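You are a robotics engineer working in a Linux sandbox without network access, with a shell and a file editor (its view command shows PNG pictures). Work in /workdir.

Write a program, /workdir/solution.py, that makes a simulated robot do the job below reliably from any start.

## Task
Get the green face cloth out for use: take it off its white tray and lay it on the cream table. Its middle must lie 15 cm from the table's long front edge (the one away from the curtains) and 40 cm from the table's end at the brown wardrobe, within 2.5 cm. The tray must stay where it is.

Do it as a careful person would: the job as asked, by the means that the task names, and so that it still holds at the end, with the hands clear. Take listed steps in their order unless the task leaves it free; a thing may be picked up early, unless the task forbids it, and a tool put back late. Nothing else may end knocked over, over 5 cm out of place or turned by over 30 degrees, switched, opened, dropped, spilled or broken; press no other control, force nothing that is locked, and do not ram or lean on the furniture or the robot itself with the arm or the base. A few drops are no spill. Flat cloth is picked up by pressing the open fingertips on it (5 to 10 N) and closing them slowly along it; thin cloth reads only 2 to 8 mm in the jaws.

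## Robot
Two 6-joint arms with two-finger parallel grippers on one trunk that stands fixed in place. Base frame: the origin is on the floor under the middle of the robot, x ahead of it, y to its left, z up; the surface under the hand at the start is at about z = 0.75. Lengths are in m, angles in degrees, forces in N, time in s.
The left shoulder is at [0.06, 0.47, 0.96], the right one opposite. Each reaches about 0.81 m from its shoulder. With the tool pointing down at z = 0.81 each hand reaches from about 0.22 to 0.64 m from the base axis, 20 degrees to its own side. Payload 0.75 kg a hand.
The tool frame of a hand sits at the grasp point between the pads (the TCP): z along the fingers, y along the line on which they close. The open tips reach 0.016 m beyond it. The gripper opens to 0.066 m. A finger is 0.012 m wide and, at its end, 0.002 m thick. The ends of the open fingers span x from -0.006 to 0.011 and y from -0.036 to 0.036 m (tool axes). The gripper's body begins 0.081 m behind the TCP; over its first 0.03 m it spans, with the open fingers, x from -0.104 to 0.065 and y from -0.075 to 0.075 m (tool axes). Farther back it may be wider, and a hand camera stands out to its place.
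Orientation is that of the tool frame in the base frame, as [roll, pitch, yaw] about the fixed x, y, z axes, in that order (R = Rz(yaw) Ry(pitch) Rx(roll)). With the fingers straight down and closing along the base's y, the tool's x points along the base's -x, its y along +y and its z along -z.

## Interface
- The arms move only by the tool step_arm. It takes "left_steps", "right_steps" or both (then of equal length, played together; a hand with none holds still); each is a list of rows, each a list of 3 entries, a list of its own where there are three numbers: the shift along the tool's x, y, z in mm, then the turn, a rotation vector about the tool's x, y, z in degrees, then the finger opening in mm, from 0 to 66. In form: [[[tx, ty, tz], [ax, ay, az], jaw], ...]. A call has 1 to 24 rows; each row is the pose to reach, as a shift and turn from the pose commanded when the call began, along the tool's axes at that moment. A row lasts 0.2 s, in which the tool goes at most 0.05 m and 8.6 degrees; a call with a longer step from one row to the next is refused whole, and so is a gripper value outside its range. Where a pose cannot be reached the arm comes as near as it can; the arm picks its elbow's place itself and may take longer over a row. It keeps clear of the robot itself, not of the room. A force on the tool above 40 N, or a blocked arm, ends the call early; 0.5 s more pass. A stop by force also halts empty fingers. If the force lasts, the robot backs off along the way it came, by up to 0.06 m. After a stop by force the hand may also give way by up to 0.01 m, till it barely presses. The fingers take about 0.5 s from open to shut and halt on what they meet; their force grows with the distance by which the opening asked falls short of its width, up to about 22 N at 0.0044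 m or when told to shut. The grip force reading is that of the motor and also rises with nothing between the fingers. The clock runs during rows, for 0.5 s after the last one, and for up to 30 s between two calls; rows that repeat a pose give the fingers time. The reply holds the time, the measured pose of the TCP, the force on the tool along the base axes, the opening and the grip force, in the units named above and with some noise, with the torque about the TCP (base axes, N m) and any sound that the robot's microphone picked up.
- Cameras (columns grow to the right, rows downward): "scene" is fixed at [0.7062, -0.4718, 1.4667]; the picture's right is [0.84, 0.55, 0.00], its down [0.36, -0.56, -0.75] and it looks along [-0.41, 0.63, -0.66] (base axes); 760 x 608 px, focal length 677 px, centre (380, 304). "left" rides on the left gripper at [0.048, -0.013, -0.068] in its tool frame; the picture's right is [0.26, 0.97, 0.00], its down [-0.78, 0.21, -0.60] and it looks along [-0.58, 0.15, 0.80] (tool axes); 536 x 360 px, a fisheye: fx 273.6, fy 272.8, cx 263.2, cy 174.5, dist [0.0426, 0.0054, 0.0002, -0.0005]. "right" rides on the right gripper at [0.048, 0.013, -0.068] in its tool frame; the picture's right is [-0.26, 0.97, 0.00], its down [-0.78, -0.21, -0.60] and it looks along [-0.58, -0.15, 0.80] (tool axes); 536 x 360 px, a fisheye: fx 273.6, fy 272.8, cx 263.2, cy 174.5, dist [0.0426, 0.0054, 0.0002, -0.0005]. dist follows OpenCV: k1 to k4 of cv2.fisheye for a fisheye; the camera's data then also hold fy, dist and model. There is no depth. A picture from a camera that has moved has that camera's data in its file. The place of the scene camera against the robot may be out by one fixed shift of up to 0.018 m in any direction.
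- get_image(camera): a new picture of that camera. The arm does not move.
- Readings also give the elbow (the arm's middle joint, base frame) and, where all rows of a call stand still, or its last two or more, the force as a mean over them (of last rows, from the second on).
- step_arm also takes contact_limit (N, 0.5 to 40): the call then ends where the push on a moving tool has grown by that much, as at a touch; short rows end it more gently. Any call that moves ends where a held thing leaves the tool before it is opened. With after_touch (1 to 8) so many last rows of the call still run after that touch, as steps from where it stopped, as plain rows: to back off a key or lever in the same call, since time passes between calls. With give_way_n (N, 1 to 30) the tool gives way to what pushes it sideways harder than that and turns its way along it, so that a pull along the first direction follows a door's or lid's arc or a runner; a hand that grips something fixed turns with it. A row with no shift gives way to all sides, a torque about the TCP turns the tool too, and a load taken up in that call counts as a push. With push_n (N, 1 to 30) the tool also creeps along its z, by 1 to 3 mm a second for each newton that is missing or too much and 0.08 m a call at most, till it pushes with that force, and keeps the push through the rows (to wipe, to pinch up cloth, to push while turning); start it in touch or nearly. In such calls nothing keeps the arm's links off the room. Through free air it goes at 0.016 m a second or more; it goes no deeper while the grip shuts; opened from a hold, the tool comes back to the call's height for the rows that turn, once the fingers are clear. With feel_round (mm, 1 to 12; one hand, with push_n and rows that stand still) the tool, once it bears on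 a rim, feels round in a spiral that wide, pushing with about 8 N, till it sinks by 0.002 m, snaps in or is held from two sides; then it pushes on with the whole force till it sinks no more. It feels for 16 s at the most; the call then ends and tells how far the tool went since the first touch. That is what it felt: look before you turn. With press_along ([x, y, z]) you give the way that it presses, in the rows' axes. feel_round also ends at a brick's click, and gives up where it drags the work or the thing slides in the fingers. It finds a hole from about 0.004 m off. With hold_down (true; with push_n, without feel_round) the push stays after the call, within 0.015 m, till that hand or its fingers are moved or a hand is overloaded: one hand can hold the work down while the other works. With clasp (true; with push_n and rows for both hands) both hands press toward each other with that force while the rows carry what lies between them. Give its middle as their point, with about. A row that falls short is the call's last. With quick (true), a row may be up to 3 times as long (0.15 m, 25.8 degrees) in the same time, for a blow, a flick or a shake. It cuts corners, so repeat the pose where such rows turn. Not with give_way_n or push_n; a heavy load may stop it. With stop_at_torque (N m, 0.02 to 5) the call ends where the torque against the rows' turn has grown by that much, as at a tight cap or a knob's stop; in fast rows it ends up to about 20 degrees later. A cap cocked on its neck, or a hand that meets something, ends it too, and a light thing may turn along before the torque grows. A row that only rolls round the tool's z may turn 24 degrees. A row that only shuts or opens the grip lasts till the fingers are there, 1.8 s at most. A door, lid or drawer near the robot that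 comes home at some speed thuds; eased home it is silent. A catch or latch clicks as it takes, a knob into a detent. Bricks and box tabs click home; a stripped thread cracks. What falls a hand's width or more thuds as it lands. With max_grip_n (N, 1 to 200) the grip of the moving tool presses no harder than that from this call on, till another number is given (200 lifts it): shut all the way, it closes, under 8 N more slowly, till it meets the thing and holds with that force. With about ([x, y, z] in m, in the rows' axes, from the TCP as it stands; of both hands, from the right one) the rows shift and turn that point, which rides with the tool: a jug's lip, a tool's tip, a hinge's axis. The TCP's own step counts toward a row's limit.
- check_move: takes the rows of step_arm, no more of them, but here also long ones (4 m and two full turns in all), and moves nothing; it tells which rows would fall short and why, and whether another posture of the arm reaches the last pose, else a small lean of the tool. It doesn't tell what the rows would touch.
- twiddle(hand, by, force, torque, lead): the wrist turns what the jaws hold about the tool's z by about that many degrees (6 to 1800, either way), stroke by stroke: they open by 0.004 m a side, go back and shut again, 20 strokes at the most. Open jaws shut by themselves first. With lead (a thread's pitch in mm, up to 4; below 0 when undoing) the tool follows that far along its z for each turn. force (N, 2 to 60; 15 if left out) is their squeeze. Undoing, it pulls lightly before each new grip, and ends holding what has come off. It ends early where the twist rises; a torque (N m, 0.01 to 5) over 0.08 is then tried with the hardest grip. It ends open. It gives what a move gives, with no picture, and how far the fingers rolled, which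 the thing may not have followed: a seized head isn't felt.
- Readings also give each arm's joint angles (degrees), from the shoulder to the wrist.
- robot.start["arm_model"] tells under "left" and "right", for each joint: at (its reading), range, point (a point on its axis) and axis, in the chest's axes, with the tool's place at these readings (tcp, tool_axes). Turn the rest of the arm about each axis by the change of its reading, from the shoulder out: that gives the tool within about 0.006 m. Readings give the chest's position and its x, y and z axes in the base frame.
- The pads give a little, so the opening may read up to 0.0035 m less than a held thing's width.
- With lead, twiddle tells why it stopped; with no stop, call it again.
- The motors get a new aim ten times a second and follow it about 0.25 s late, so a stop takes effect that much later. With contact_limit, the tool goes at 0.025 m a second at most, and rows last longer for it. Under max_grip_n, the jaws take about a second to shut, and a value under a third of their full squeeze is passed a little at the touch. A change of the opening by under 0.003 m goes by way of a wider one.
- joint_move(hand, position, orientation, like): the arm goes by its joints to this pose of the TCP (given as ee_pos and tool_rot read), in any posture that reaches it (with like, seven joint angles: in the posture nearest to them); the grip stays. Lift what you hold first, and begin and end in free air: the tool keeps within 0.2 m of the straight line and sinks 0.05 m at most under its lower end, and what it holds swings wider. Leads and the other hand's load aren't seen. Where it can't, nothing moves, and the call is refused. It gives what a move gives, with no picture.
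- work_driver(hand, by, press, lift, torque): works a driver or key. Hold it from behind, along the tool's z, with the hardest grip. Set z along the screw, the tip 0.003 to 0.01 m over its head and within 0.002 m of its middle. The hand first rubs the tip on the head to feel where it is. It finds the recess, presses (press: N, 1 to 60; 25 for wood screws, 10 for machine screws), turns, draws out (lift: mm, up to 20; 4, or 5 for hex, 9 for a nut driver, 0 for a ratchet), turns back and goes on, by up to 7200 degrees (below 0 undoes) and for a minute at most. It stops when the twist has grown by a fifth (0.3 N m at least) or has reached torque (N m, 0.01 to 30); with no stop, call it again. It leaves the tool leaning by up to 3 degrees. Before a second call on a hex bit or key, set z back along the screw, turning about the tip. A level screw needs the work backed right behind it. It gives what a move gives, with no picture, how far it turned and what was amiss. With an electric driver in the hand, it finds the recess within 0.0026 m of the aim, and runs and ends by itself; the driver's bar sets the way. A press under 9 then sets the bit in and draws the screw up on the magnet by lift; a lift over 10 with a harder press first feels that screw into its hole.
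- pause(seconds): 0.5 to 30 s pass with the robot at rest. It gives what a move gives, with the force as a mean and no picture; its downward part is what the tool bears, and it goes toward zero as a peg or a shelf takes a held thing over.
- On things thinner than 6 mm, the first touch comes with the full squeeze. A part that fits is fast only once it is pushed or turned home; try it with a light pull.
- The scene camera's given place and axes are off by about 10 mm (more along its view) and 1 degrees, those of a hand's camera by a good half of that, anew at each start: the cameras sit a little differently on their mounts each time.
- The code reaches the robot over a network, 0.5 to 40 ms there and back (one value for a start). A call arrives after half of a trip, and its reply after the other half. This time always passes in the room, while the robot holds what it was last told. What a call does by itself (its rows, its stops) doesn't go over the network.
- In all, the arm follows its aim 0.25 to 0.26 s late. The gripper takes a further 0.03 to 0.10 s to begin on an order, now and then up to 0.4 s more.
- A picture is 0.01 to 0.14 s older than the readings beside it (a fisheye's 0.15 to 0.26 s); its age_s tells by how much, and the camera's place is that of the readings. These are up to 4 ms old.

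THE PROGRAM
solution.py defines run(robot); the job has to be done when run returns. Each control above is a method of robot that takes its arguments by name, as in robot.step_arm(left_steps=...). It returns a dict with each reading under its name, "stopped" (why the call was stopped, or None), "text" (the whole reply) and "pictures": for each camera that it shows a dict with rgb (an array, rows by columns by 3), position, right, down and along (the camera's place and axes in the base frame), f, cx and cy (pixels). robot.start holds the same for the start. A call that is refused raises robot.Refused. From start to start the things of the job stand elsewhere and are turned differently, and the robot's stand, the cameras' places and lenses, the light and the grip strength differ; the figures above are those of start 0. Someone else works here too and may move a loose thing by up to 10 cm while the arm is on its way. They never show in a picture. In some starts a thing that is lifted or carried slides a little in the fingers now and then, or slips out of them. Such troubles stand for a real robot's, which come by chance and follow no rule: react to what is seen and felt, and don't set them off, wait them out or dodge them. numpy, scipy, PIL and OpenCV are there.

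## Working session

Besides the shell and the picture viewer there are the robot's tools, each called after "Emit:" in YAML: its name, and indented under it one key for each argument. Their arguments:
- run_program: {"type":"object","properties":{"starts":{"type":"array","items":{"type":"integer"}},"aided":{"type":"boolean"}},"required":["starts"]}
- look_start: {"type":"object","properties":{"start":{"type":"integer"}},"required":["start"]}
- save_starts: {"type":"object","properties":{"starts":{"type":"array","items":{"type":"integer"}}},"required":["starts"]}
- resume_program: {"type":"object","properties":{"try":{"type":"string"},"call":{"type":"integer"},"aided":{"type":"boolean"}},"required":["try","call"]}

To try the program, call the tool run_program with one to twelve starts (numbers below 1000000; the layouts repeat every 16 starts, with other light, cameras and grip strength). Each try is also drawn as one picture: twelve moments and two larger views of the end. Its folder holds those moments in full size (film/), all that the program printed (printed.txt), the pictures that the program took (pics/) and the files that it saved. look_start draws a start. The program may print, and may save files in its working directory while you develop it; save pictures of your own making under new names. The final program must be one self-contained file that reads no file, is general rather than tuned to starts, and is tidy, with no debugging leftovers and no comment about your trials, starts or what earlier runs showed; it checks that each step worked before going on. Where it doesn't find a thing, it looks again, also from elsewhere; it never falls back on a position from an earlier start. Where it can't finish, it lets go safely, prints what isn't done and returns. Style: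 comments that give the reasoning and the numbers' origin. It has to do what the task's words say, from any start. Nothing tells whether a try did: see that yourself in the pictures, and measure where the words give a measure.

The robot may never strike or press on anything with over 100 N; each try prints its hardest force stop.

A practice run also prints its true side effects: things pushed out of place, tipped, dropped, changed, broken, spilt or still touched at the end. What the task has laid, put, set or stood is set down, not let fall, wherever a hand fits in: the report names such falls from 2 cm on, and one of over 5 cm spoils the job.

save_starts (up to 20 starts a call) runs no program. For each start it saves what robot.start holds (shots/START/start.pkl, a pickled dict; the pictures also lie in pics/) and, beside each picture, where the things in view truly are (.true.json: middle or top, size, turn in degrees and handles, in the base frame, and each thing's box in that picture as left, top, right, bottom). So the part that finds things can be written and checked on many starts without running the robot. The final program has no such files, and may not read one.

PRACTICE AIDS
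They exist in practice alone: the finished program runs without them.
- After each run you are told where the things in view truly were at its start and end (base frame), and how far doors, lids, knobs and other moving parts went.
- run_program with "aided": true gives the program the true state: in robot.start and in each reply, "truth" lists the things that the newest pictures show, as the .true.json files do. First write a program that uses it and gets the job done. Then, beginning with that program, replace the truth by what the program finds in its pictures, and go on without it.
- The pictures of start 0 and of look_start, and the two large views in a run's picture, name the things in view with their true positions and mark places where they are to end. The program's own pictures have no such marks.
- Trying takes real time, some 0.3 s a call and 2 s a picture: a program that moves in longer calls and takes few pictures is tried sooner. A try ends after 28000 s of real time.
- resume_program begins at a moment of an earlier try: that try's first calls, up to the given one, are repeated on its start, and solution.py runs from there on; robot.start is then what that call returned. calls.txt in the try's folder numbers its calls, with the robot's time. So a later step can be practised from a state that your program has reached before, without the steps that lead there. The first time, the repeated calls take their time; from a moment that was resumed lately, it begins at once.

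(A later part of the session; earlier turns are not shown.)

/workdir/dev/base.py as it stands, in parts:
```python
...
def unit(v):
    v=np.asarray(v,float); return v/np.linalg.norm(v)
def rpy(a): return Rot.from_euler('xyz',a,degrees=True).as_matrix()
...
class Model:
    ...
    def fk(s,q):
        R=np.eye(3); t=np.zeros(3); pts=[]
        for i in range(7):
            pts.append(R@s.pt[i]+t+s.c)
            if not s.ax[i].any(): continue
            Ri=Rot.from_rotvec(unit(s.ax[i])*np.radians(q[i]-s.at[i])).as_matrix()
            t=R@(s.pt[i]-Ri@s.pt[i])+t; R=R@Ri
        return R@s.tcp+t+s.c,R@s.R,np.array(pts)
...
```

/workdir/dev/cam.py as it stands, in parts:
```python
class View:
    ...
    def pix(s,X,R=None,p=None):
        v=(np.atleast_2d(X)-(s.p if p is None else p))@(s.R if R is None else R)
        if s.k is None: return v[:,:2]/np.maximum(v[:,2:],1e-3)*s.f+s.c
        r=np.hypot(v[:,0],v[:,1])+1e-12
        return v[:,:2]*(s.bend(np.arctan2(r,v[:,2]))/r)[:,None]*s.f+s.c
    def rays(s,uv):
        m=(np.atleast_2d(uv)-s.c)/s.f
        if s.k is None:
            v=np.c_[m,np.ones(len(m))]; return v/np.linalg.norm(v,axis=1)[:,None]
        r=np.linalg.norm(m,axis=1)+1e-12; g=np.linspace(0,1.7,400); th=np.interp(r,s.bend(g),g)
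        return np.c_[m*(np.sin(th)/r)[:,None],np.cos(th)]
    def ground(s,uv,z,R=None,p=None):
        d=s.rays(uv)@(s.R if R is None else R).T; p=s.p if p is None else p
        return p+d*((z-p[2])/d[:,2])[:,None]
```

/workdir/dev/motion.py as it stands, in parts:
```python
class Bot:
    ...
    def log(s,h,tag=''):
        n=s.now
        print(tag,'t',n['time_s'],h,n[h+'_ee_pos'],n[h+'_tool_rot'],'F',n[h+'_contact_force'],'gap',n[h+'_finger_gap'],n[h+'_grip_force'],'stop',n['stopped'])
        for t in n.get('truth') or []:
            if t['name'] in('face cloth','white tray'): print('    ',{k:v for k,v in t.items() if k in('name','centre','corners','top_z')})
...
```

View /workdir/pics/m.png

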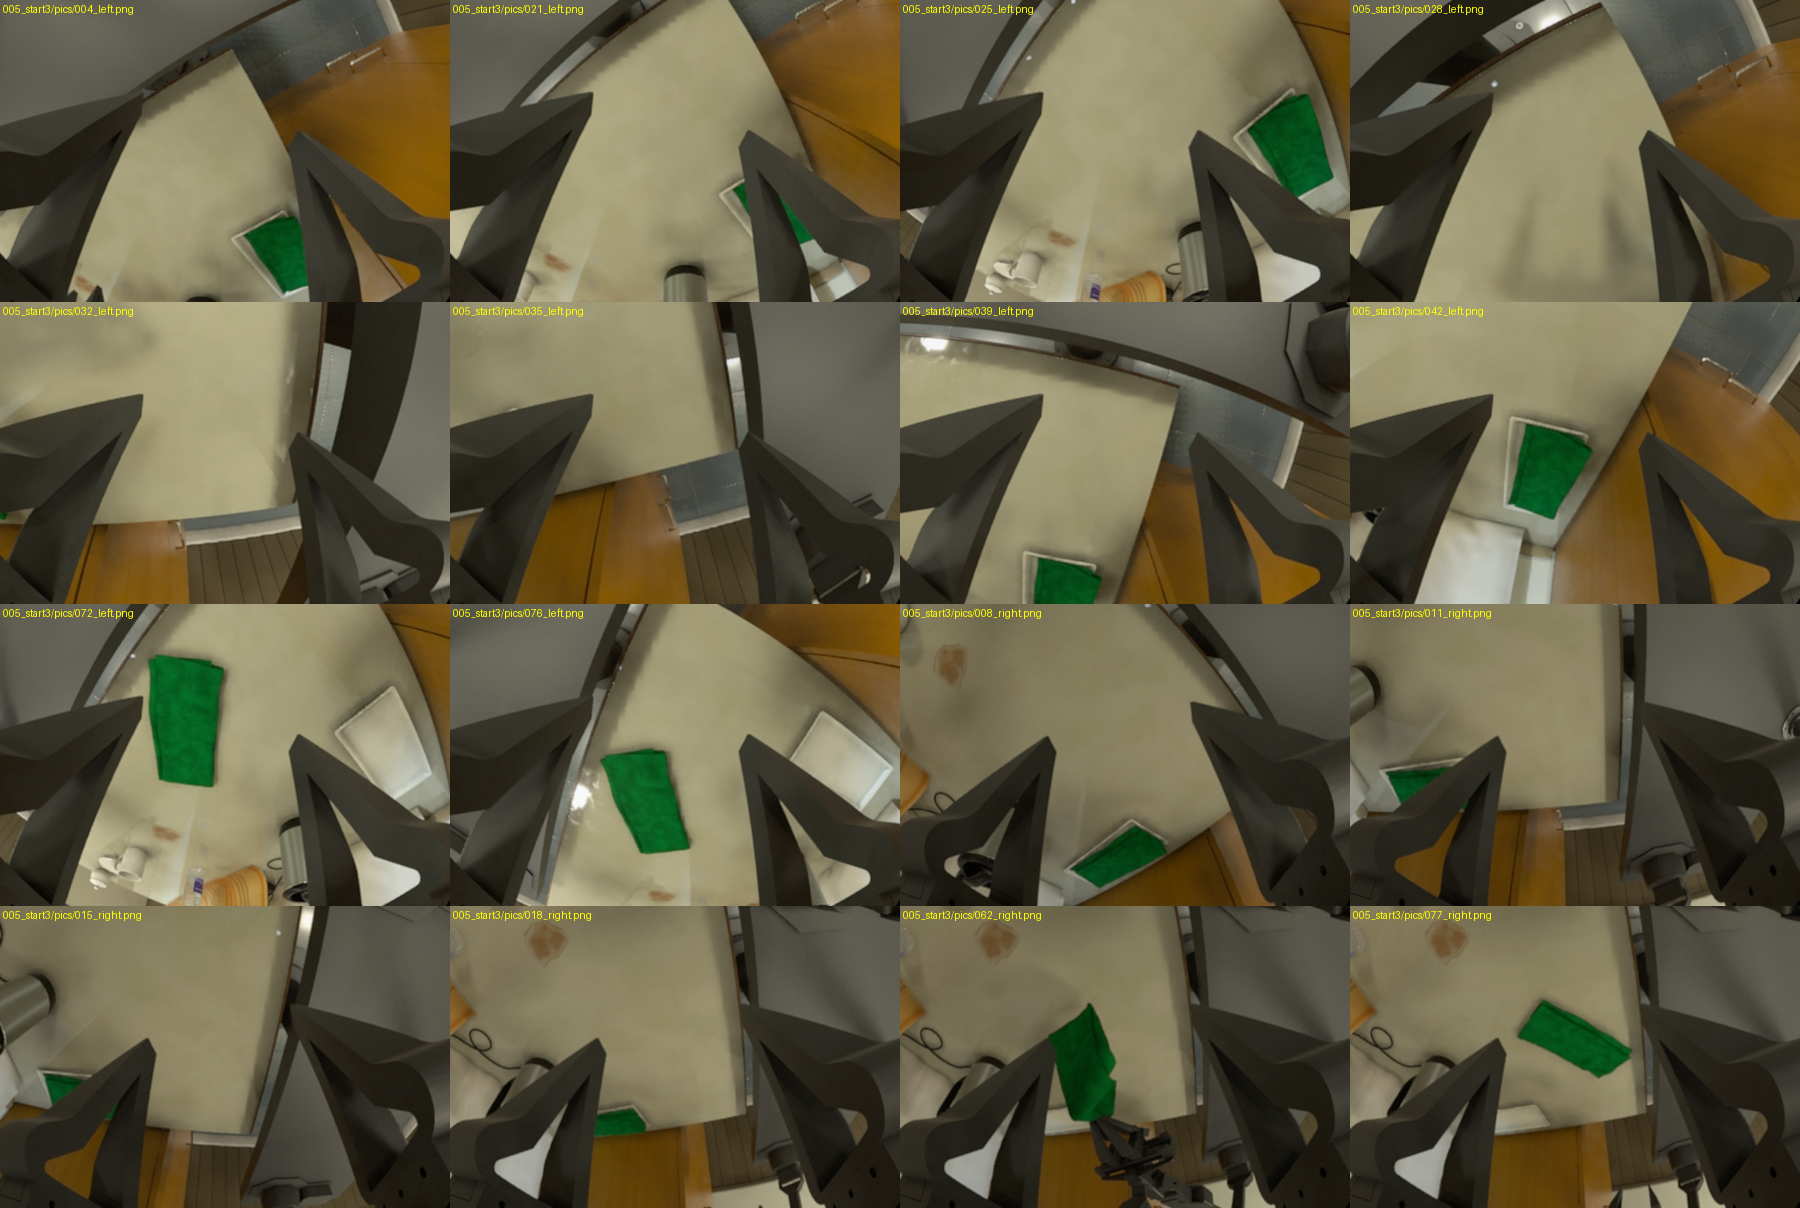

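```bash
cd /workdir/dev; cat > bev.py <<'EOF'
exec(open('base.py').read()); exec(open('cam.py').read())
out=[]
for st,ks in [(1,(3,10,11)),(7,(8,10,13)),(9,(9,12,13))]:
    S=pickle.load(open(f'../runs/005_start{st}/shots.pkl','rb'))
    row=[]
    for k in ks:
        v=View(S[k]['pic'])
        xs=np.arange(0.05,0.55,0.001); ys=np.arange(-0.15,0.40,0.001)
        X,Y=np.meshgrid(xs,ys,indexing='ij')
        uv=v.pix(np.c_[X.ravel(),Y.ravel(),np.full(X.size,0.75)]).reshape(*X.shape,2).astype(np.float32)
        im=cv2.remap(v.rgb,uv[...,0],uv[...,1],cv2.INTER_CUBIC)
        row.append(im)
    out.append(np.hstack(row))
im=np.vstack(out); im=(255*(im/255)**0.7).astype(np.uint8)
cv2.imwrite('../pics/m.png',im[...,::-1])
EOF
python3 bev.py
```

```text
(no output)
```

View /workdir/pics/m.png

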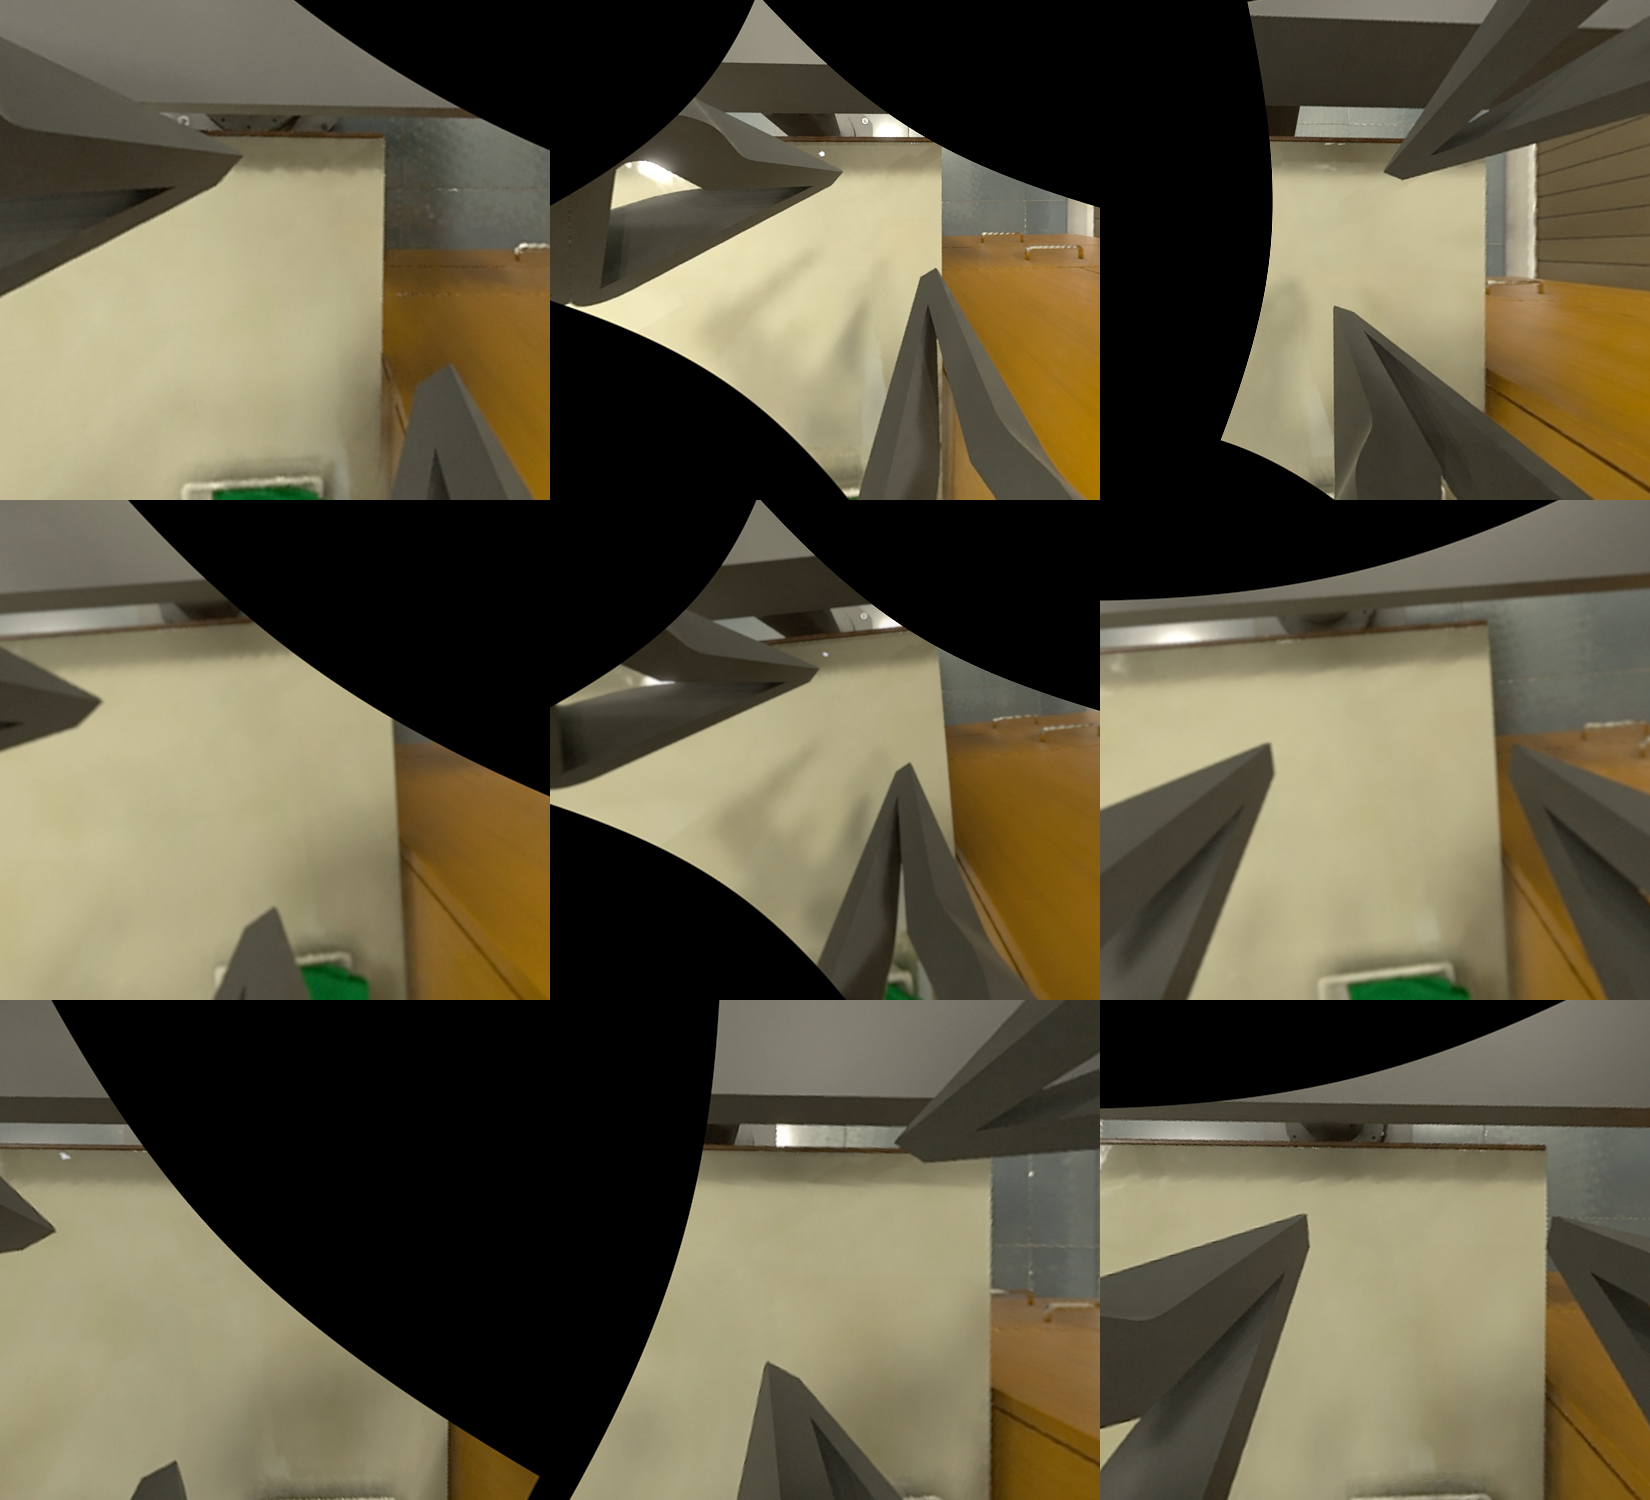

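```bash
cd /workdir/dev; cat > col.py <<'EOF'
exec(open('base.py').read()); exec(open('cam.py').read())
out=[]
for st,ks in [(1,(3,10)),(7,(8,13)),(9,(9,12)),(2,(16,6))]:
    S=pickle.load(open(f'../runs/005_start{st}/shots.pkl','rb'))
    for k in ks:
        v=View(S[k if k!=16 else 19]['pic'])
        L=np.log(cv2.GaussianBlur(v.rgb.astype(np.float32),(0,0),1.0)+8)
        H,W=L.shape[:2]; uv=np.mgrid[0:W:4,0:H:4].reshape(2,-1).T
        g=v.ground(uv,0.75); ok=(g[:,0]>0.25)&(g[:,0]<0.5)&(abs(g[:,1])<0.2)
        px=L[uv[ok,1],uv[ok,0]]; px=px[px[:,0]>np.percentile(px[:,0],90)-0.4]
        ref=np.median(px,0); D=L-ref
        br=D.mean(2); a=D[...,0]-D[...,1]; b=D[...,2]-(D[...,0]+D[...,1])/2
        f=lambda x,s:cv2.applyColorMap(np.clip(128+x/s*127,0,255).astype(np.uint8),cv2.COLORMAP_JET)
        out.append(cv2.resize(np.hstack([f(br+0.5,1.0),f(a,0.25),f(b,0.4)]),None,fx=0.58,fy=0.58,interpolation=cv2.INTER_AREA))
cv2.imwrite('../pics/m.png',np.vstack([np.hstack(out[i:i+2]) for i in range(0,8,2)]))
EOF
python3 col.py
```

```text
(no output)
```

View /workdir/pics/m.png

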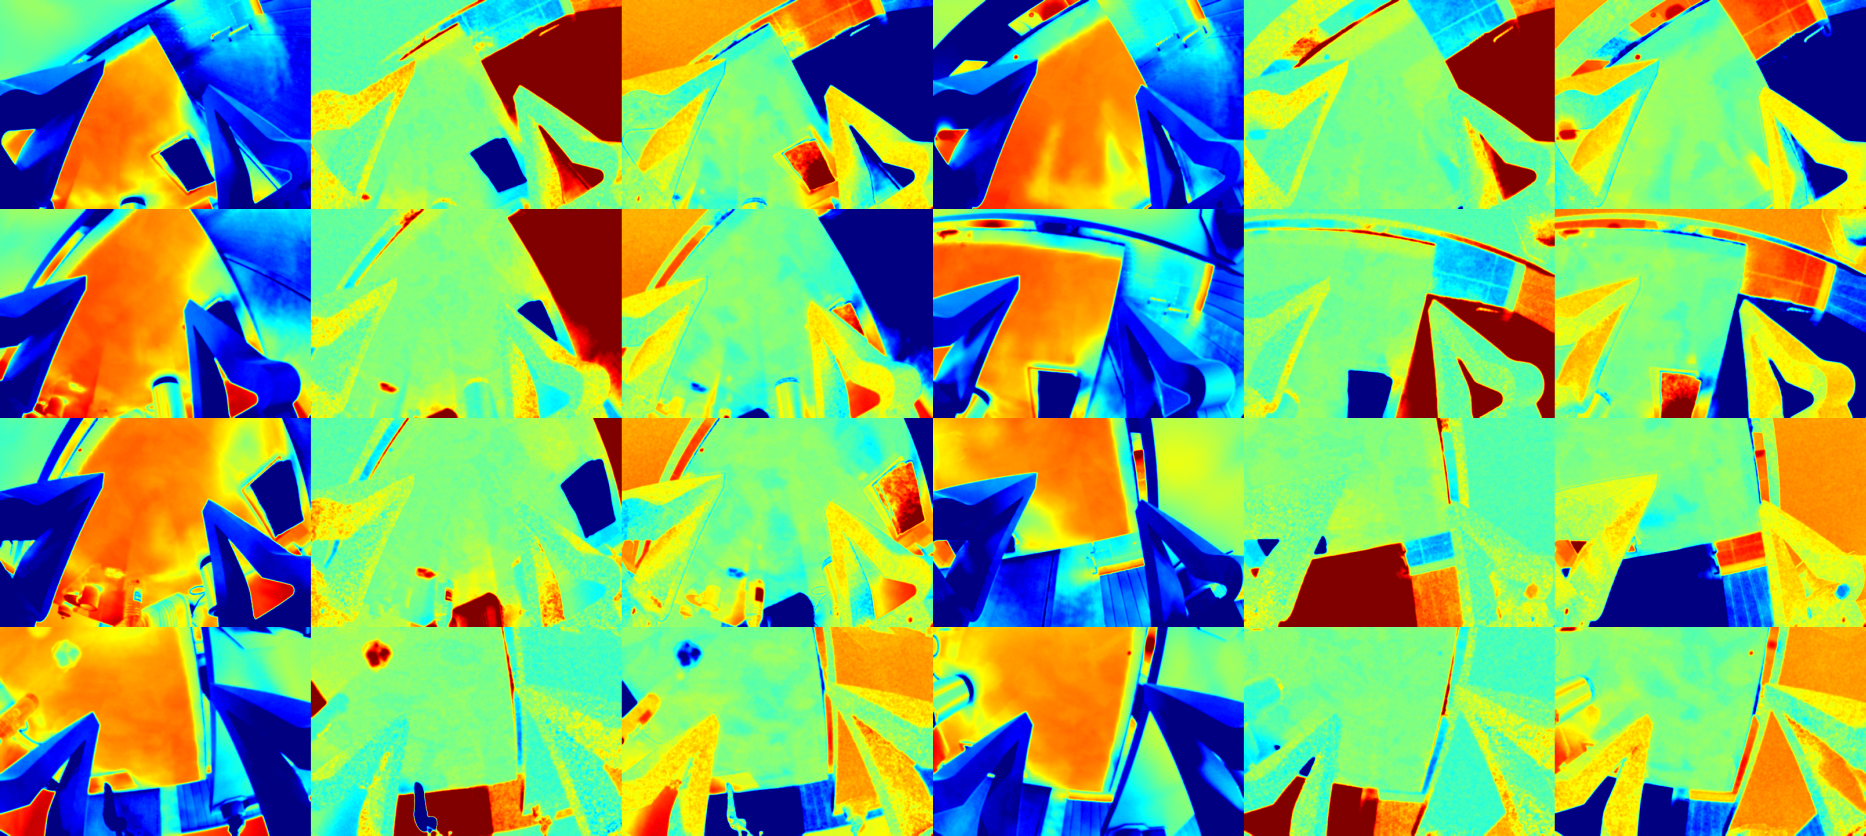

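```bash
cd /workdir/dev; cat > edges.py <<'EOF'

TABLE_Z=0.75
def shades(v):
    L=np.log(cv2.GaussianBlur(v.rgb.astype(np.float32),(0,0),1.0)+8)
    H,W=L.shape[:2]; uv=np.mgrid[0:W:4,0:H:4].reshape(2,-1).T
    d=v.rays(uv)@v.R.T
    g=v.ground(uv,TABLE_Z); ok=(d[:,2]<-0.2)&(g[:,0]>0.25)&(g[:,0]<0.6)&(abs(g[:,1])<0.25)
    px=L[uv[ok,1],uv[ok,0]]
    px=px[(px[:,0]-px[:,1]>-0.35)&(px[:,0]-px[:,1]<0.3)]
    px=px[px[:,1]>np.percentile(px[:,1],85)-0.4]
    return L-np.median(px,0)
def disc(r): return cv2.getStructuringElement(cv2.MORPH_ELLIPSE,(2*r+1,2*r+1))
def finger_mask(views):
    dark=np.max([shades(v).mean(2) for v in views],0)<-0.7
    dark=cv2.morphologyEx(dark.astype(np.uint8),cv2.MORPH_OPEN,disc(1))
    n,lab=cv2.connectedComponents(dark)
    keep=np.unique(lab[-40:][lab[-40:]>0])
    return cv2.dilate(np.isin(lab,keep).astype(np.uint8),disc(6))>0
def outline(v,fingers):
    D=shades(v); br=D.mean(2); a=D[...,0]-D[...,1]; b=D[...,2]-(D[...,0]+D[...,1])/2
    m=((abs(a)<0.08)&(abs(b)<0.12)&(br>-0.8)&~fingers).astype(np.uint8)
    m=cv2.morphologyEx(m,cv2.MORPH_OPEN,disc(3))
    n,lab,st,_=cv2.connectedComponentsWithStats(m)
    m=np.isin(lab,[i for i in range(1,n) if st[i,4]>0.15*st[1:,4].max()]).astype(np.uint8)
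    cs,_=cv2.findContours(m,cv2.RETR_EXTERNAL,cv2.CHAIN_APPROX_NONE)
    P=np.vstack([c[:,0] for c in cs]); H,W=m.shape
    near=cv2.dilate((fingers|(a<-0.4)).astype(np.uint8),disc(3))>0
    P=P[(P[:,0]>4)&(P[:,0]<W-5)&(P[:,1]>4)&(P[:,1]<H-5)]; P=P[~near[P[:,1],P[:,0]]]
    s=cv2.GaussianBlur(m.astype(np.float32),(0,0),3)
    N=-np.c_[cv2.Sobel(s,-1,1,0)[P[:,1],P[:,0]],cv2.Sobel(s,-1,0,1)[P[:,1],P[:,0]]]; N/=np.linalg.norm(N,axis=1)[:,None]+1e-9
    t=np.arange(-3,5.01,0.25); Q=(P[:,None]+t[None,:,None]*N[:,None]).astype(np.float32)
    prof=cv2.remap(cv2.GaussianBlur(v.rgb.astype(np.float32),(0,0),0.7),Q[...,0],Q[...,1],cv2.INTER_LINEAR)
    drop=(prof[:,:-4]-prof[:,4:])[...,1:].sum(2)
    k=drop.argmax(1); good=(drop.max(1)>0.04*prof[:,0,1:].sum(1))&(k>0)&(k<drop.shape[1]-1)
    return (P+t[k+2][:,None]*N)[good],N[good],m
def find_edge(v,P,N,m,outward,R=None,tol=20):
    R=v.R if R is None else R
    r=v.rays(P); G=v.ground(P,TABLE_Z,R); T=v.ground(P+np.c_[-N[:,1],N[:,0]],TABLE_Z,R)-G
    O=v.ground(P+N,TABLE_Z,R)-G
    ok=((r@R.T)[:,2]<-0.3)&(abs(T@outward)<np.sin(np.radians(tol+10))*np.linalg.norm(T,axis=1))&(O@outward>0)
    r,P=r[ok],P[ok]
    if len(r)<40: return None
    rng=np.random.default_rng(0); i,j=rng.integers(len(r),size=(2,600))
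    n=np.cross(r[i],r[j]); L=np.linalg.norm(n,axis=1); n=n[L>0.08]/L[L>0.08,None]
    d=np.cross(n@R.T,[0,0,1]); n=n[abs(d@outward)<np.sin(np.radians(tol))*np.linalg.norm(d,axis=1)]
    if not len(n): return None
    inl=abs(n@r.T)<1.0/v.f[0]
    ys,xs=np.nonzero(m[::6,::6]); inside=v.rays(np.c_[xs,ys]*6)
    side=n@inside.T; beyond=np.minimum((side>0.02).mean(1),(side<-0.02).mean(1))
    k=np.argmax(inl.sum(1)*(beyond<0.03)); 
    if beyond[k]>=0.03: return None
    sel=inl[k]
    for _ in range(3):
        nn=np.linalg.svd(r[sel],full_matrices=False)[2][2]; sel=abs(r@nn)<1.0/v.f[0]
    if sel.sum()<40: return None
    mid=unit(r[sel].mean(0)); al=np.cross(nn,mid); ang=np.arctan2(r[sel]@al,r[sel]@mid)
    mid=np.cross(al,nn); al=unit(al); mid=unit(mid)
    ends=np.array([np.cos(a)*mid+np.sin(a)*al for a in(ang.mean()-ang.std(),ang.mean()+ang.std())])
    return dict(rays=ends,pts=P[sel],rms=float(np.std(r[sel]@nn)*v.f[0]),n=nn)
EOF
cat > t_edges.py <<'EOF'
exec(open('base.py').read()); exec(open('cam.py').read()); exec(open('edges.py').read())
import sys
np.set_printoptions(precision=3,suppress=True,linewidth=200)
ALL={}
for st in (1,2,3,5,7,9):
    S=pickle.load(open(f'../runs/005_start{st}/shots.pkl','rb')); out=[]; ALL[st]=[]
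    for cam in('left','right'):
        SS=[s for s in S if s['cam']==cam and s['tag'] in('start','cal','end','near')]
        V=[View(s['pic']) for s in SS]; fm=finger_mask([v for v,s in zip(V,SS) if s['tag']=='cal'])
        for v,s in zip(V,SS):
            try: P,N,m=outline(v,fm)
            except Exception as e: print(st,s['tag'],e); continue
            E=[find_edge(v,P,N,m,np.array(o)) for o in([-1.,0,0],[0,1.,0])]
            ALL[st].append((s,E))
            im=(255*(v.rgb/255)**0.7).astype(np.uint8); im[fm]//=2
            for p in P: im[int(round(p[1])),int(round(p[0]))]=(255,255,255)
            for e,c in zip(E,[(255,0,0),(0,0,255)]):
                if e:
                    for p in e['pts']: cv2.circle(im,tuple(int(round(x)) for x in p),2,c,-1)
            out.append(cv2.resize(im,None,fx=0.66,fy=0.66,interpolation=cv2.INTER_AREA))
    while len(out)%5: out.append(out[0]*0)
    cv2.imwrite(f'../pics/e{st}.png',np.vstack([np.hstack(out[i:i+5]) for i in range(0,len(out),5)])[...,::-1])
    print(st,' '.join('/'.join(f"{len(e['pts'])}:{e['rms']:.1f}" if e else '-' for e in E) for s,E in ALL[st]))
pickle.dump(ALL,open('edges.pkl','wb'))
EOF
python3 t_edges.py
```

```text
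1 -/195:0.2 52:0.2/161:0.3 125:0.2/151:0.2 91:0.2/76:0.2 116:0.2/112:0.2 51:0.3/215:0.3 132:0.3/184:0.3 275:0.3/219:0.3 -/152:0.2 -/189:0.2 -/162:0.1 97:0.2/148:0.2 125:0.2/172:0.2 -/- 79:0.2/- 140:0.3/156:0.3 195:0.4/123:0.3 178:0.3/84:0.3 160:0.3/96:0.3
2 -/196:0.2 -/90:0.2 102:0.2/150:0.2 90:0.2/67:0.2 100:0.2/138:0.2 74:0.2/201:0.3 137:0.3/167:0.3 265:0.3/211:0.3 -/152:0.2 -/136:0.1 -/- 100:0.2/132:0.2 155:0.2/179:0.2 -/109:0.2 84:0.2/- 203:0.3/147:0.3 243:0.3/123:0.4 239:0.3/112:0.3 231:0.3/119:0.3
3 -/190:0.2 96:0.2/108:0.2 123:0.2/175:0.2 93:0.2/157:0.2 105:0.2/118:0.2 51:0.3/207:0.3 149:0.3/197:0.3 258:0.3/217:0.3 -/192:0.2 -/160:0.2 -/- 96:0.2/150:0.2 233:0.3/188:0.2 -/122:0.3 112:0.2/- 205:0.3/123:0.3 248:0.3/111:0.3 183:0.3/110:0.3 174:0.3/111:0.3
5 -/163:0.2 -/128:0.2 103:0.2/133:0.2 86:0.2/- 91:0.2/178:0.2 58:0.4/164:0.5 128:0.3/182:0.3 291:0.3/202:0.3 -/142:0.2 -/157:0.2 -/- 89:0.2/97:0.2 114:0.2/112:0.1 -/- 125:0.2/- 153:0.3/146:0.3 194:0.3/- 203:0.3/53:0.3 205:0.3/62:0.3
7 -/169:0.3 -/108:0.2 112:0.2/137:0.2 98:0.2/46:0.2 77:0.2/191:0.2 70:0.4/207:0.3 130:0.3/148:0.3 260:0.3/221:0.3 -/136:0.2 -/150:0.2 -/68:0.1 92:0.2/108:0.2 169:0.3/152:0.2 -/- 82:0.2/46:0.2 201:0.3/160:0.3 222:0.3/132:0.3 243:0.3/92:0.3 236:0.3/99:0.3
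9 -/172:0.2 47:0.2/107:0.2 101:0.2/149:0.2 78:0.2/51:0.2 99:0.2/174:0.2 44:0.3/93:0.3 133:0.3/192:0.3 307:0.3/154:0.2 -/130:0.2 -/164:0.1 -/- 89:0.2/115:0.2 131:0.3/122:0.1 -/- 110:0.1/41:0.2 179:0.3/147:0.3 231:0.3/50:0.3 209:0.3/68:0.3 200:0.3/75:0.3
```

View /workdir/pics/e7.png

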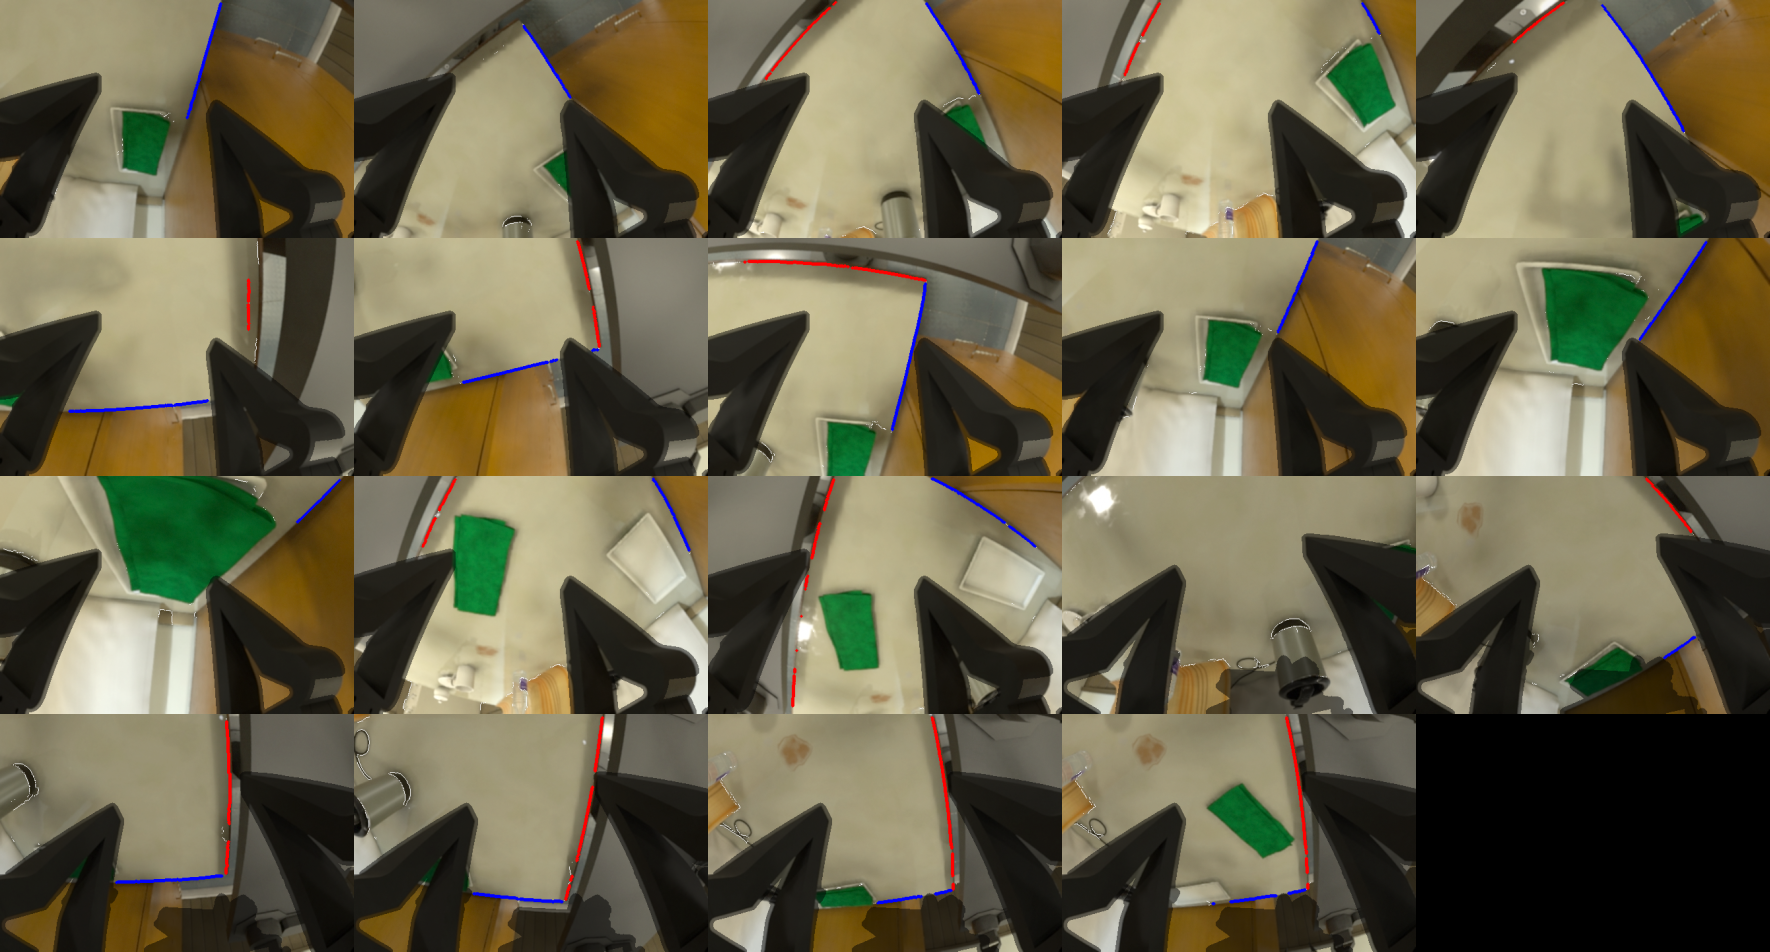

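```bash
cd /workdir/dev; cat > t_ba.py <<'EOF'
exec(open('base.py').read()); exec(open('cam.py').read())
np.set_printoptions(precision=2,suppress=True,linewidth=220)
ALL=pickle.load(open('edges.pkl','rb'))
def fit(obs,known=None,sr=0.4,sp=0.0015,sz=0.003):
    n=len(obs); V=[View(s['pic']) for s,E in obs]
    T=[rpy(s['read'][s['cam']+'_tool_rot']) for s,E in obs]; C=[np.array(s['read'][s['cam']+'_ee_pos']) for s,E in obs]
    def poses(x):
        out=[]
        for i,v in enumerate(V):
            e=x[10+6*i:16+6*i]
            D=Rot.from_rotvec(T[i]@(x[4:7]+e[:3])).as_matrix()
            out.append((D@v.R,C[i]+D@(v.p-C[i])+T[i]@x[7:10]+e[3:]))
        return out
    def f(x):
        c=np.array([x[0],x[1],x[3]]); ax=[np.array([-np.sin(x[2]),np.cos(x[2]),0]),np.array([np.cos(x[2]),np.sin(x[2]),0])]
        r=[]
        for (R,p),(s,E) in zip(poses(x),obs):
            for e,a in zip(E,ax):
                if e: r+=list(e['rays']@R.T@unit(np.cross(c-p,a))*273/0.3)
        e=x[10:].reshape(n,6)
        pr=[(x[3]-0.75)/sz]+list(x[4:7]/np.radians(3))+list(x[7:10]/0.005)+list((e[:,:3]/np.radians(sr)).ravel())+list((e[:,3:]/sp).ravel())
        if known is not None: pr+=list((x[:4]-known)/1e-4)
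        return np.r_[r,pr]
    x0=np.zeros(10+6*n); x0[:4]=[0.19,0.27,0,0.75]
    r=least_squares(f,x0,x_scale=0.01)
    return r,poses(r.x),V
if __name__=='__main__':
  for st,L in ALL.items():
    y=0.30 if st in(5,9) else 0.25
    for cam in('left','right'):
        obs=[(s,E) for s,E in L if s['cam']==cam and any(E) and s['tag']!='near']
        if cam=='left': obs=[o for o in obs if not abs(o[0]['read']['left_ee_pos'][2]-0.88)<0.015 or o[0]['read']['left_tool_rot'][2]>0]
        r,ps,V=fit(obs,np.array([0.19,y,0,0.75])); x=r.x
        print(st,cam,'known: cost',round(r.cost,1),'n',len(obs),'rot',np.degrees(x[4:7]),'pos',1000*x[7:10],'rms',np.degrees(x[10:].reshape(-1,6)[:,:3].std(0)),1000*x[10:].reshape(-1,6)[:,3:].std(0))
        r,ps,V=fit(obs); x=r.x
        print('     free: cost',round(r.cost,1),'corner err',1000*(x[:2]-[0.19,y]),'yaw',np.degrees(x[2]).round(2),'z',x[3].round(4),'rot',np.degrees(x[4:7]),'pos',1000*x[7:10])
EOF
python3 t_ba.py
```

```text
1 left known: cost 32.1 n 10 rot [-1.26  0.38 -0.96] pos [  4.23   0.35 -13.83] rms [0.41 0.62 0.23] [1.41 0.66 0.19]
     free: cost 7.0 corner err [  0.77 -12.53] yaw -0.31 z 0.7496 rot [-0.78  0.52 -0.7 ] pos [-2.31 -3.53 -2.74]
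1 right known: cost 10.9 n 5 rot [ 1.54  1.35 -0.03] pos [-9.36  8.15  0.35] rms [0.53 0.23 0.13] [1.27 0.14 0.22]
     free: cost 7.0 corner err [-7.56 -1.49] yaw 1.56 z 0.751 rot [ 1.72  1.27 -1.57] pos [-10.02   1.68   0.38]
2 left known: cost 22.1 n 10 rot [ 0.56 -0.3   1.44] pos [ 12.18   1.03 -13.94] rms [0.36 0.23 0.09] [0.98 0.94 0.41]
     free: cost 4.0 corner err [ 9.02 -1.7 ] yaw 0.19 z 0.7493 rot [ 0.13 -0.02  1.23] pos [ 4.48  2.53 -6.69]
2 right known: cost 23.8 n 6 rot [-0.36 -1.52  0.23] pos [2.73 7.78 3.24] rms [0.62 0.56 0.36] [0.88 0.57 0.67]
     free: cost 15.5 corner err [16.99 16.07] yaw -0.88 z 0.7483 rot [-0.51 -1.66  1.16] pos [ 3.39 -1.79 -2.74]
3 left known: cost 234.9 n 11 rot [ 1.61  1.75 -0.64] pos [ 11.03  -4.39 -15.8 ] rms [1.77 0.96 0.53] [2.66 2.24 1.54]
     free: cost 72.6 corner err [23.22 -1.17] yaw -0.09 z 0.7477 rot [ 0.03  2.61 -0.72] pos [-9.59 -2.4   3.28]
3 right known: cost 108.3 n 6 rot [-1.48 -2.96  0.27] pos [ 11.    10.91 -21.45] rms [1.19 1.18 0.77] [2.47 0.44 0.47]
     free: cost 81.0 corner err [ 47.83 -20.2 ] yaw -3.14 z 0.7462 rot [-1.37 -2.58  3.36] pos [11.67 -3.16 -5.65]
5 left known: cost 29.4 n 10 rot [-1.25 -1.32  1.17] pos [ 0.35  1.18 -3.23] rms [0.62 0.47 0.25] [1.22 0.62 0.42]
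     free: cost 11.4 corner err [-2.4  -7.78] yaw -0.74 z 0.7512 rot [-0.48 -1.45  1.88] pos [ 1.3  -0.76  0.53]
5 right known: cost 104.3 n 5 rot [ 1.45  6.65 -0.92] pos [-24.02   6.12  10.8 ] rms [1.87 0.67 0.36] [4.16 0.27 0.82]
     free: cost 62.5 corner err [-60.48  -9.  ] yaw 6.35 z 0.7543 rot [ 2.93  6.69 -7.23] pos [-24.37   7.11   4.91]
7 left known: cost 50.0 n 10 rot [-1.29 -1.94  3.92] pos [ 7.42 10.03  3.27] rms [0.81 0.35 0.32] [0.78 1.16 0.6 ]
     free: cost 35.4 corner err [-8.5  1.4] yaw -0.01 z 0.7506 rot [-0.85 -2.16  3.94] pos [13.99  9.14 -3.24]
7 right known: cost 3.6 n 5 rot [ 0.84 -0.43  2.84] pos [-0.82  1.78 -3.75] rms [0.27 0.22 0.08] [0.46 0.15 0.31]
     free: cost 2.5 corner err [  6.16 -10.06] yaw -0.4 z 0.7501 rot [ 0.78 -0.13  3.17] pos [-1.06  0.06  0.03]
9 left known: cost 26.3 n 10 rot [ 0.71 -0.27 -0.71] pos [ 5.99 -1.75 -9.61] rms [0.61 0.31 0.09] [0.98 1.03 0.7 ]
     free: cost 2.8 corner err [10.81 -2.15] yaw 0.0 z 0.7491 rot [ 0.16  0.12 -0.75] pos [-3.69  0.14 -2.2 ]
9 right known: cost 11.7 n 5 rot [ 1.46  2.18 -1.51] pos [-6.21  5.97 -2.03] rms [0.35 0.61 0.05] [0.89 0.39 0.36]
     free: cost 8.7 corner err [-11.14 -21.76] yaw 1.19 z 0.7512 rot [ 1.45  2.87 -2.9 ] pos [-7.61  5.52  0.9 ]
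```

```bash
cd /workdir/dev; cat > t_ba2.py <<'EOF'
exec(open('base.py').read()); exec(open('cam.py').read())
np.set_printoptions(precision=2,suppress=True,linewidth=220)
ALL=pickle.load(open('edges.pkl','rb'))
IDX=[0,1,3,4,5,6]
def jac(M,q):
    p,R,_=M.fk(q); J=[]
    for i in IDX:
        q2=np.array(q,float); q2[i]+=0.1; p2,R2,_=M.fk(q2)
        J.append(np.r_[Rot.from_matrix(R2@R.T).as_rotvec(),p2-p]/np.radians(0.1))
    return np.array(J).T
def fit(M,obs,known=None,sr=0.15,sp=0.001,sz=0.003,sq=2,move=True):
    n=len(obs); V=[View(s['pic']) for s,E in obs]
    T=[rpy(s['read'][s['cam']+'_tool_rot']) for s,E in obs]; C=[np.array(s['read'][s['cam']+'_ee_pos']) for s,E in obs]
    J=[jac(M,s['read'][s['cam']+'_joint angles']) for s,E in obs]
    def poses(x):
        out=[]
        for i,v in enumerate(V):
            e=x[16+6*i:22+6*i]; w=J[i]@x[10:16]
            D=Rot.from_rotvec(T[i]@(x[4:7]+e[:3])+w[:3]).as_matrix()
            out.append((D@v.R,C[i]+D@(v.p-C[i])+T[i]@x[7:10]+e[3:]+w[3:]*move))
        return out
    def f(x):
        c=np.array([x[0],x[1],x[3]]); ax=[np.array([-np.sin(x[2]),np.cos(x[2]),0]),np.array([np.cos(x[2]),np.sin(x[2]),0])]
        r=[]
        for (R,p),(s,E) in zip(poses(x),obs):
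            for e,a in zip(E,ax):
                if e: r+=list(e['rays']@R.T@unit(np.cross(c-p,a))*273/0.3)
        e=x[16:].reshape(n,6)
        pr=[(x[3]-0.75)/sz]+list(x[4:7]/np.radians(2))+list(x[7:10]/0.006)+list(x[10:16]/np.radians(sq))+list((e[:,:3]/np.radians(sr)).ravel())+list((e[:,3:]/sp).ravel())
        if known is not None: pr+=list((x[:4]-known)/1e-4)
        return np.r_[r,pr]
    x0=np.zeros(16+6*n); x0[:4]=[0.19,0.27,0,0.75]
    r=least_squares(f,x0,x_scale=0.01)
    r.tcp=np.array([j@r.x[10:16] for j in J])
    return r,poses(r.x),V
if __name__=='__main__':
  for st,L in ALL.items():
    y=0.30 if st in(5,9) else 0.25
    start=pickle.load(open(f'../shots/{st}/start.pkl','rb'))
    for cam in('left',):
      M=Model(start,cam)
      obs=[(s,E) for s,E in L if s['cam']==cam and any(E)]
      if cam=='left': obs=[(s,E if not (abs(s['read']['left_ee_pos'][2]-0.88)<0.015 and s['read']['left_ee_pos'][0]<0.4 and s['read']['left_tool_rot'][2]<0) else [None,E[1]]) for s,E in obs]
      for move in(True,False):
        r,ps,V=fit(M,obs,np.array([0.19,y,0,0.75]),move=move); x=r.x
        print(st,cam,move,'known: cost',round(r.cost,1),'n',len(obs),'rot',np.degrees(x[4:7]),'pos',1000*x[7:10],'dq',np.degrees(x[10:16]),'tcp',1000*r.tcp[:,3:].mean(0))
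        r,ps,V=fit(M,obs,move=move); x=r.x
        print('     free: cost',round(r.cost,1),'corner err',1000*(x[:2]-[0.19,y]),'yaw',np.degrees(x[2]).round(2),'z',x[3].round(4))
EOF
python3 t_ba2.py
```

```text
1 left True known: cost 1.7 n 13 rot [-0.14  0.11 -0.67] pos [-0.3  -1.78 -1.39] dq [ 0.62 -0.23 -0.03 -1.53  1.34  0.67] tcp [-2.37  3.63  2.28]
     free: cost 1.4 corner err [3.6  2.58] yaw 0.54 z 0.7501
1 left False known: cost 2.9 n 13 rot [ 0.09 -0.42 -0.61] pos [ 4.19 -0.33 -3.73] dq [ 0.54  0.12  0.12 -1.64  1.54  0.59] tcp [-2.25  5.1  -1.16]
     free: cost 1.5 corner err [ 1.57 -3.82] yaw 0.39 z 0.7499
2 left True known: cost 8.0 n 12 rot [0.09 0.45 0.46] pos [ 3.39  2.08 -4.79] dq [ 0.43 -2.09  1.    0.35  0.19 -0.46] tcp [-6.86  1.92 11.57]
     free: cost 2.5 corner err [10.22 -1.85] yaw 0.21 z 0.7494
2 left False known: cost 23.1 n 12 rot [ 0.18 -0.46  1.07] pos [ 11.21   2.41 -13.51] dq [-0.84  0.09  0.09  0.91  0.16 -1.05] tcp [ 2.4   2.79 -1.11]
     free: cost 3.6 corner err [ 9.76 -2.3 ] yaw 0.39 z 0.7495
3 left True known: cost 5.0 n 12 rot [-0.29  0.06 -0.02] pos [3.38 0.96 0.72] dq [-1.4  -0.45  0.15  4.2   1.77  0.01] tcp [-6.34  3.92  3.31]
     free: cost 4.4 corner err [-4.45 -5.14] yaw -1.23 z 0.7504
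3 left False known: cost 20.4 n 12 rot [-0.22 -0.66  0.76] pos [10.26  1.23 -5.18] dq [-2.96  0.27  0.27  4.57  1.8  -0.74] tcp [ 2.29 10.34 -2.84]
     free: cost 8.3 corner err [ 7.97 -0.18] yaw -1.07 z 0.7488
5 left True known: cost 17.0 n 12 rot [ 0.44 -0.63  0.31] pos [-3.73  1.27  8.3 ] dq [ 1.02 -1.18  0.4  -2.26  0.47 -0.26] tcp [-2.5   2.93  7.12]
     free: cost 9.6 corner err [10.87  3.57] yaw 0.5 z 0.7514
5 left False known: cost 15.2 n 12 rot [ 0.6  -1.16  0.77] pos [1.79 2.52 3.62] dq [ 0.15  0.    0.   -2.35  0.49 -0.71] tcp [4.39 5.15 0.03]
     free: cost 10.3 corner err [ 2.17 -2.63] yaw 0.67 z 0.7519
7 left True known: cost 12.9 n 13 rot [-0.52 -0.37  1.44] pos [5.56 8.12 2.48] dq [ 1.36 -1.52  0.62 -2.4  -1.02 -1.48] tcp [-2.04 -2.52  8.99]
     free: cost 6.3 corner err [12.37  4.04] yaw 0.81 z 0.7503
7 left False known: cost 15.8 n 13 rot [-0.46 -0.66  1.62] pos [ 7.72  8.05 -1.7 ] dq [ 1.   -0.16 -0.16 -2.09 -1.12 -1.61] tcp [ 1.69 -4.54  1.95]
     free: cost 7.0 corner err [4.03 0.86] yaw 0.6 z 0.7511
9 left True known: cost 3.2 n 12 rot [-0.05 -0.18 -0.45] pos [-2.94 -0.66 -0.54] dq [-0.05 -1.45  1.18  1.02  0.4   0.45] tcp [-6.33  3.6   5.75]
     free: cost 0.8 corner err [ 5.16 -1.07] yaw -0.21 z 0.7498
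9 left False known: cost 11.4 n 12 rot [ 0.07 -1.05  0.22] pos [ 5.45  0.09 -6.21] dq [-1.34  0.36  0.36  1.32  0.36 -0.18] tcp [ 3.39  5.55 -4.35]
     free: cost 0.9 corner err [ 7.62 -1.13] yaw -0.14 z 0.7493
```

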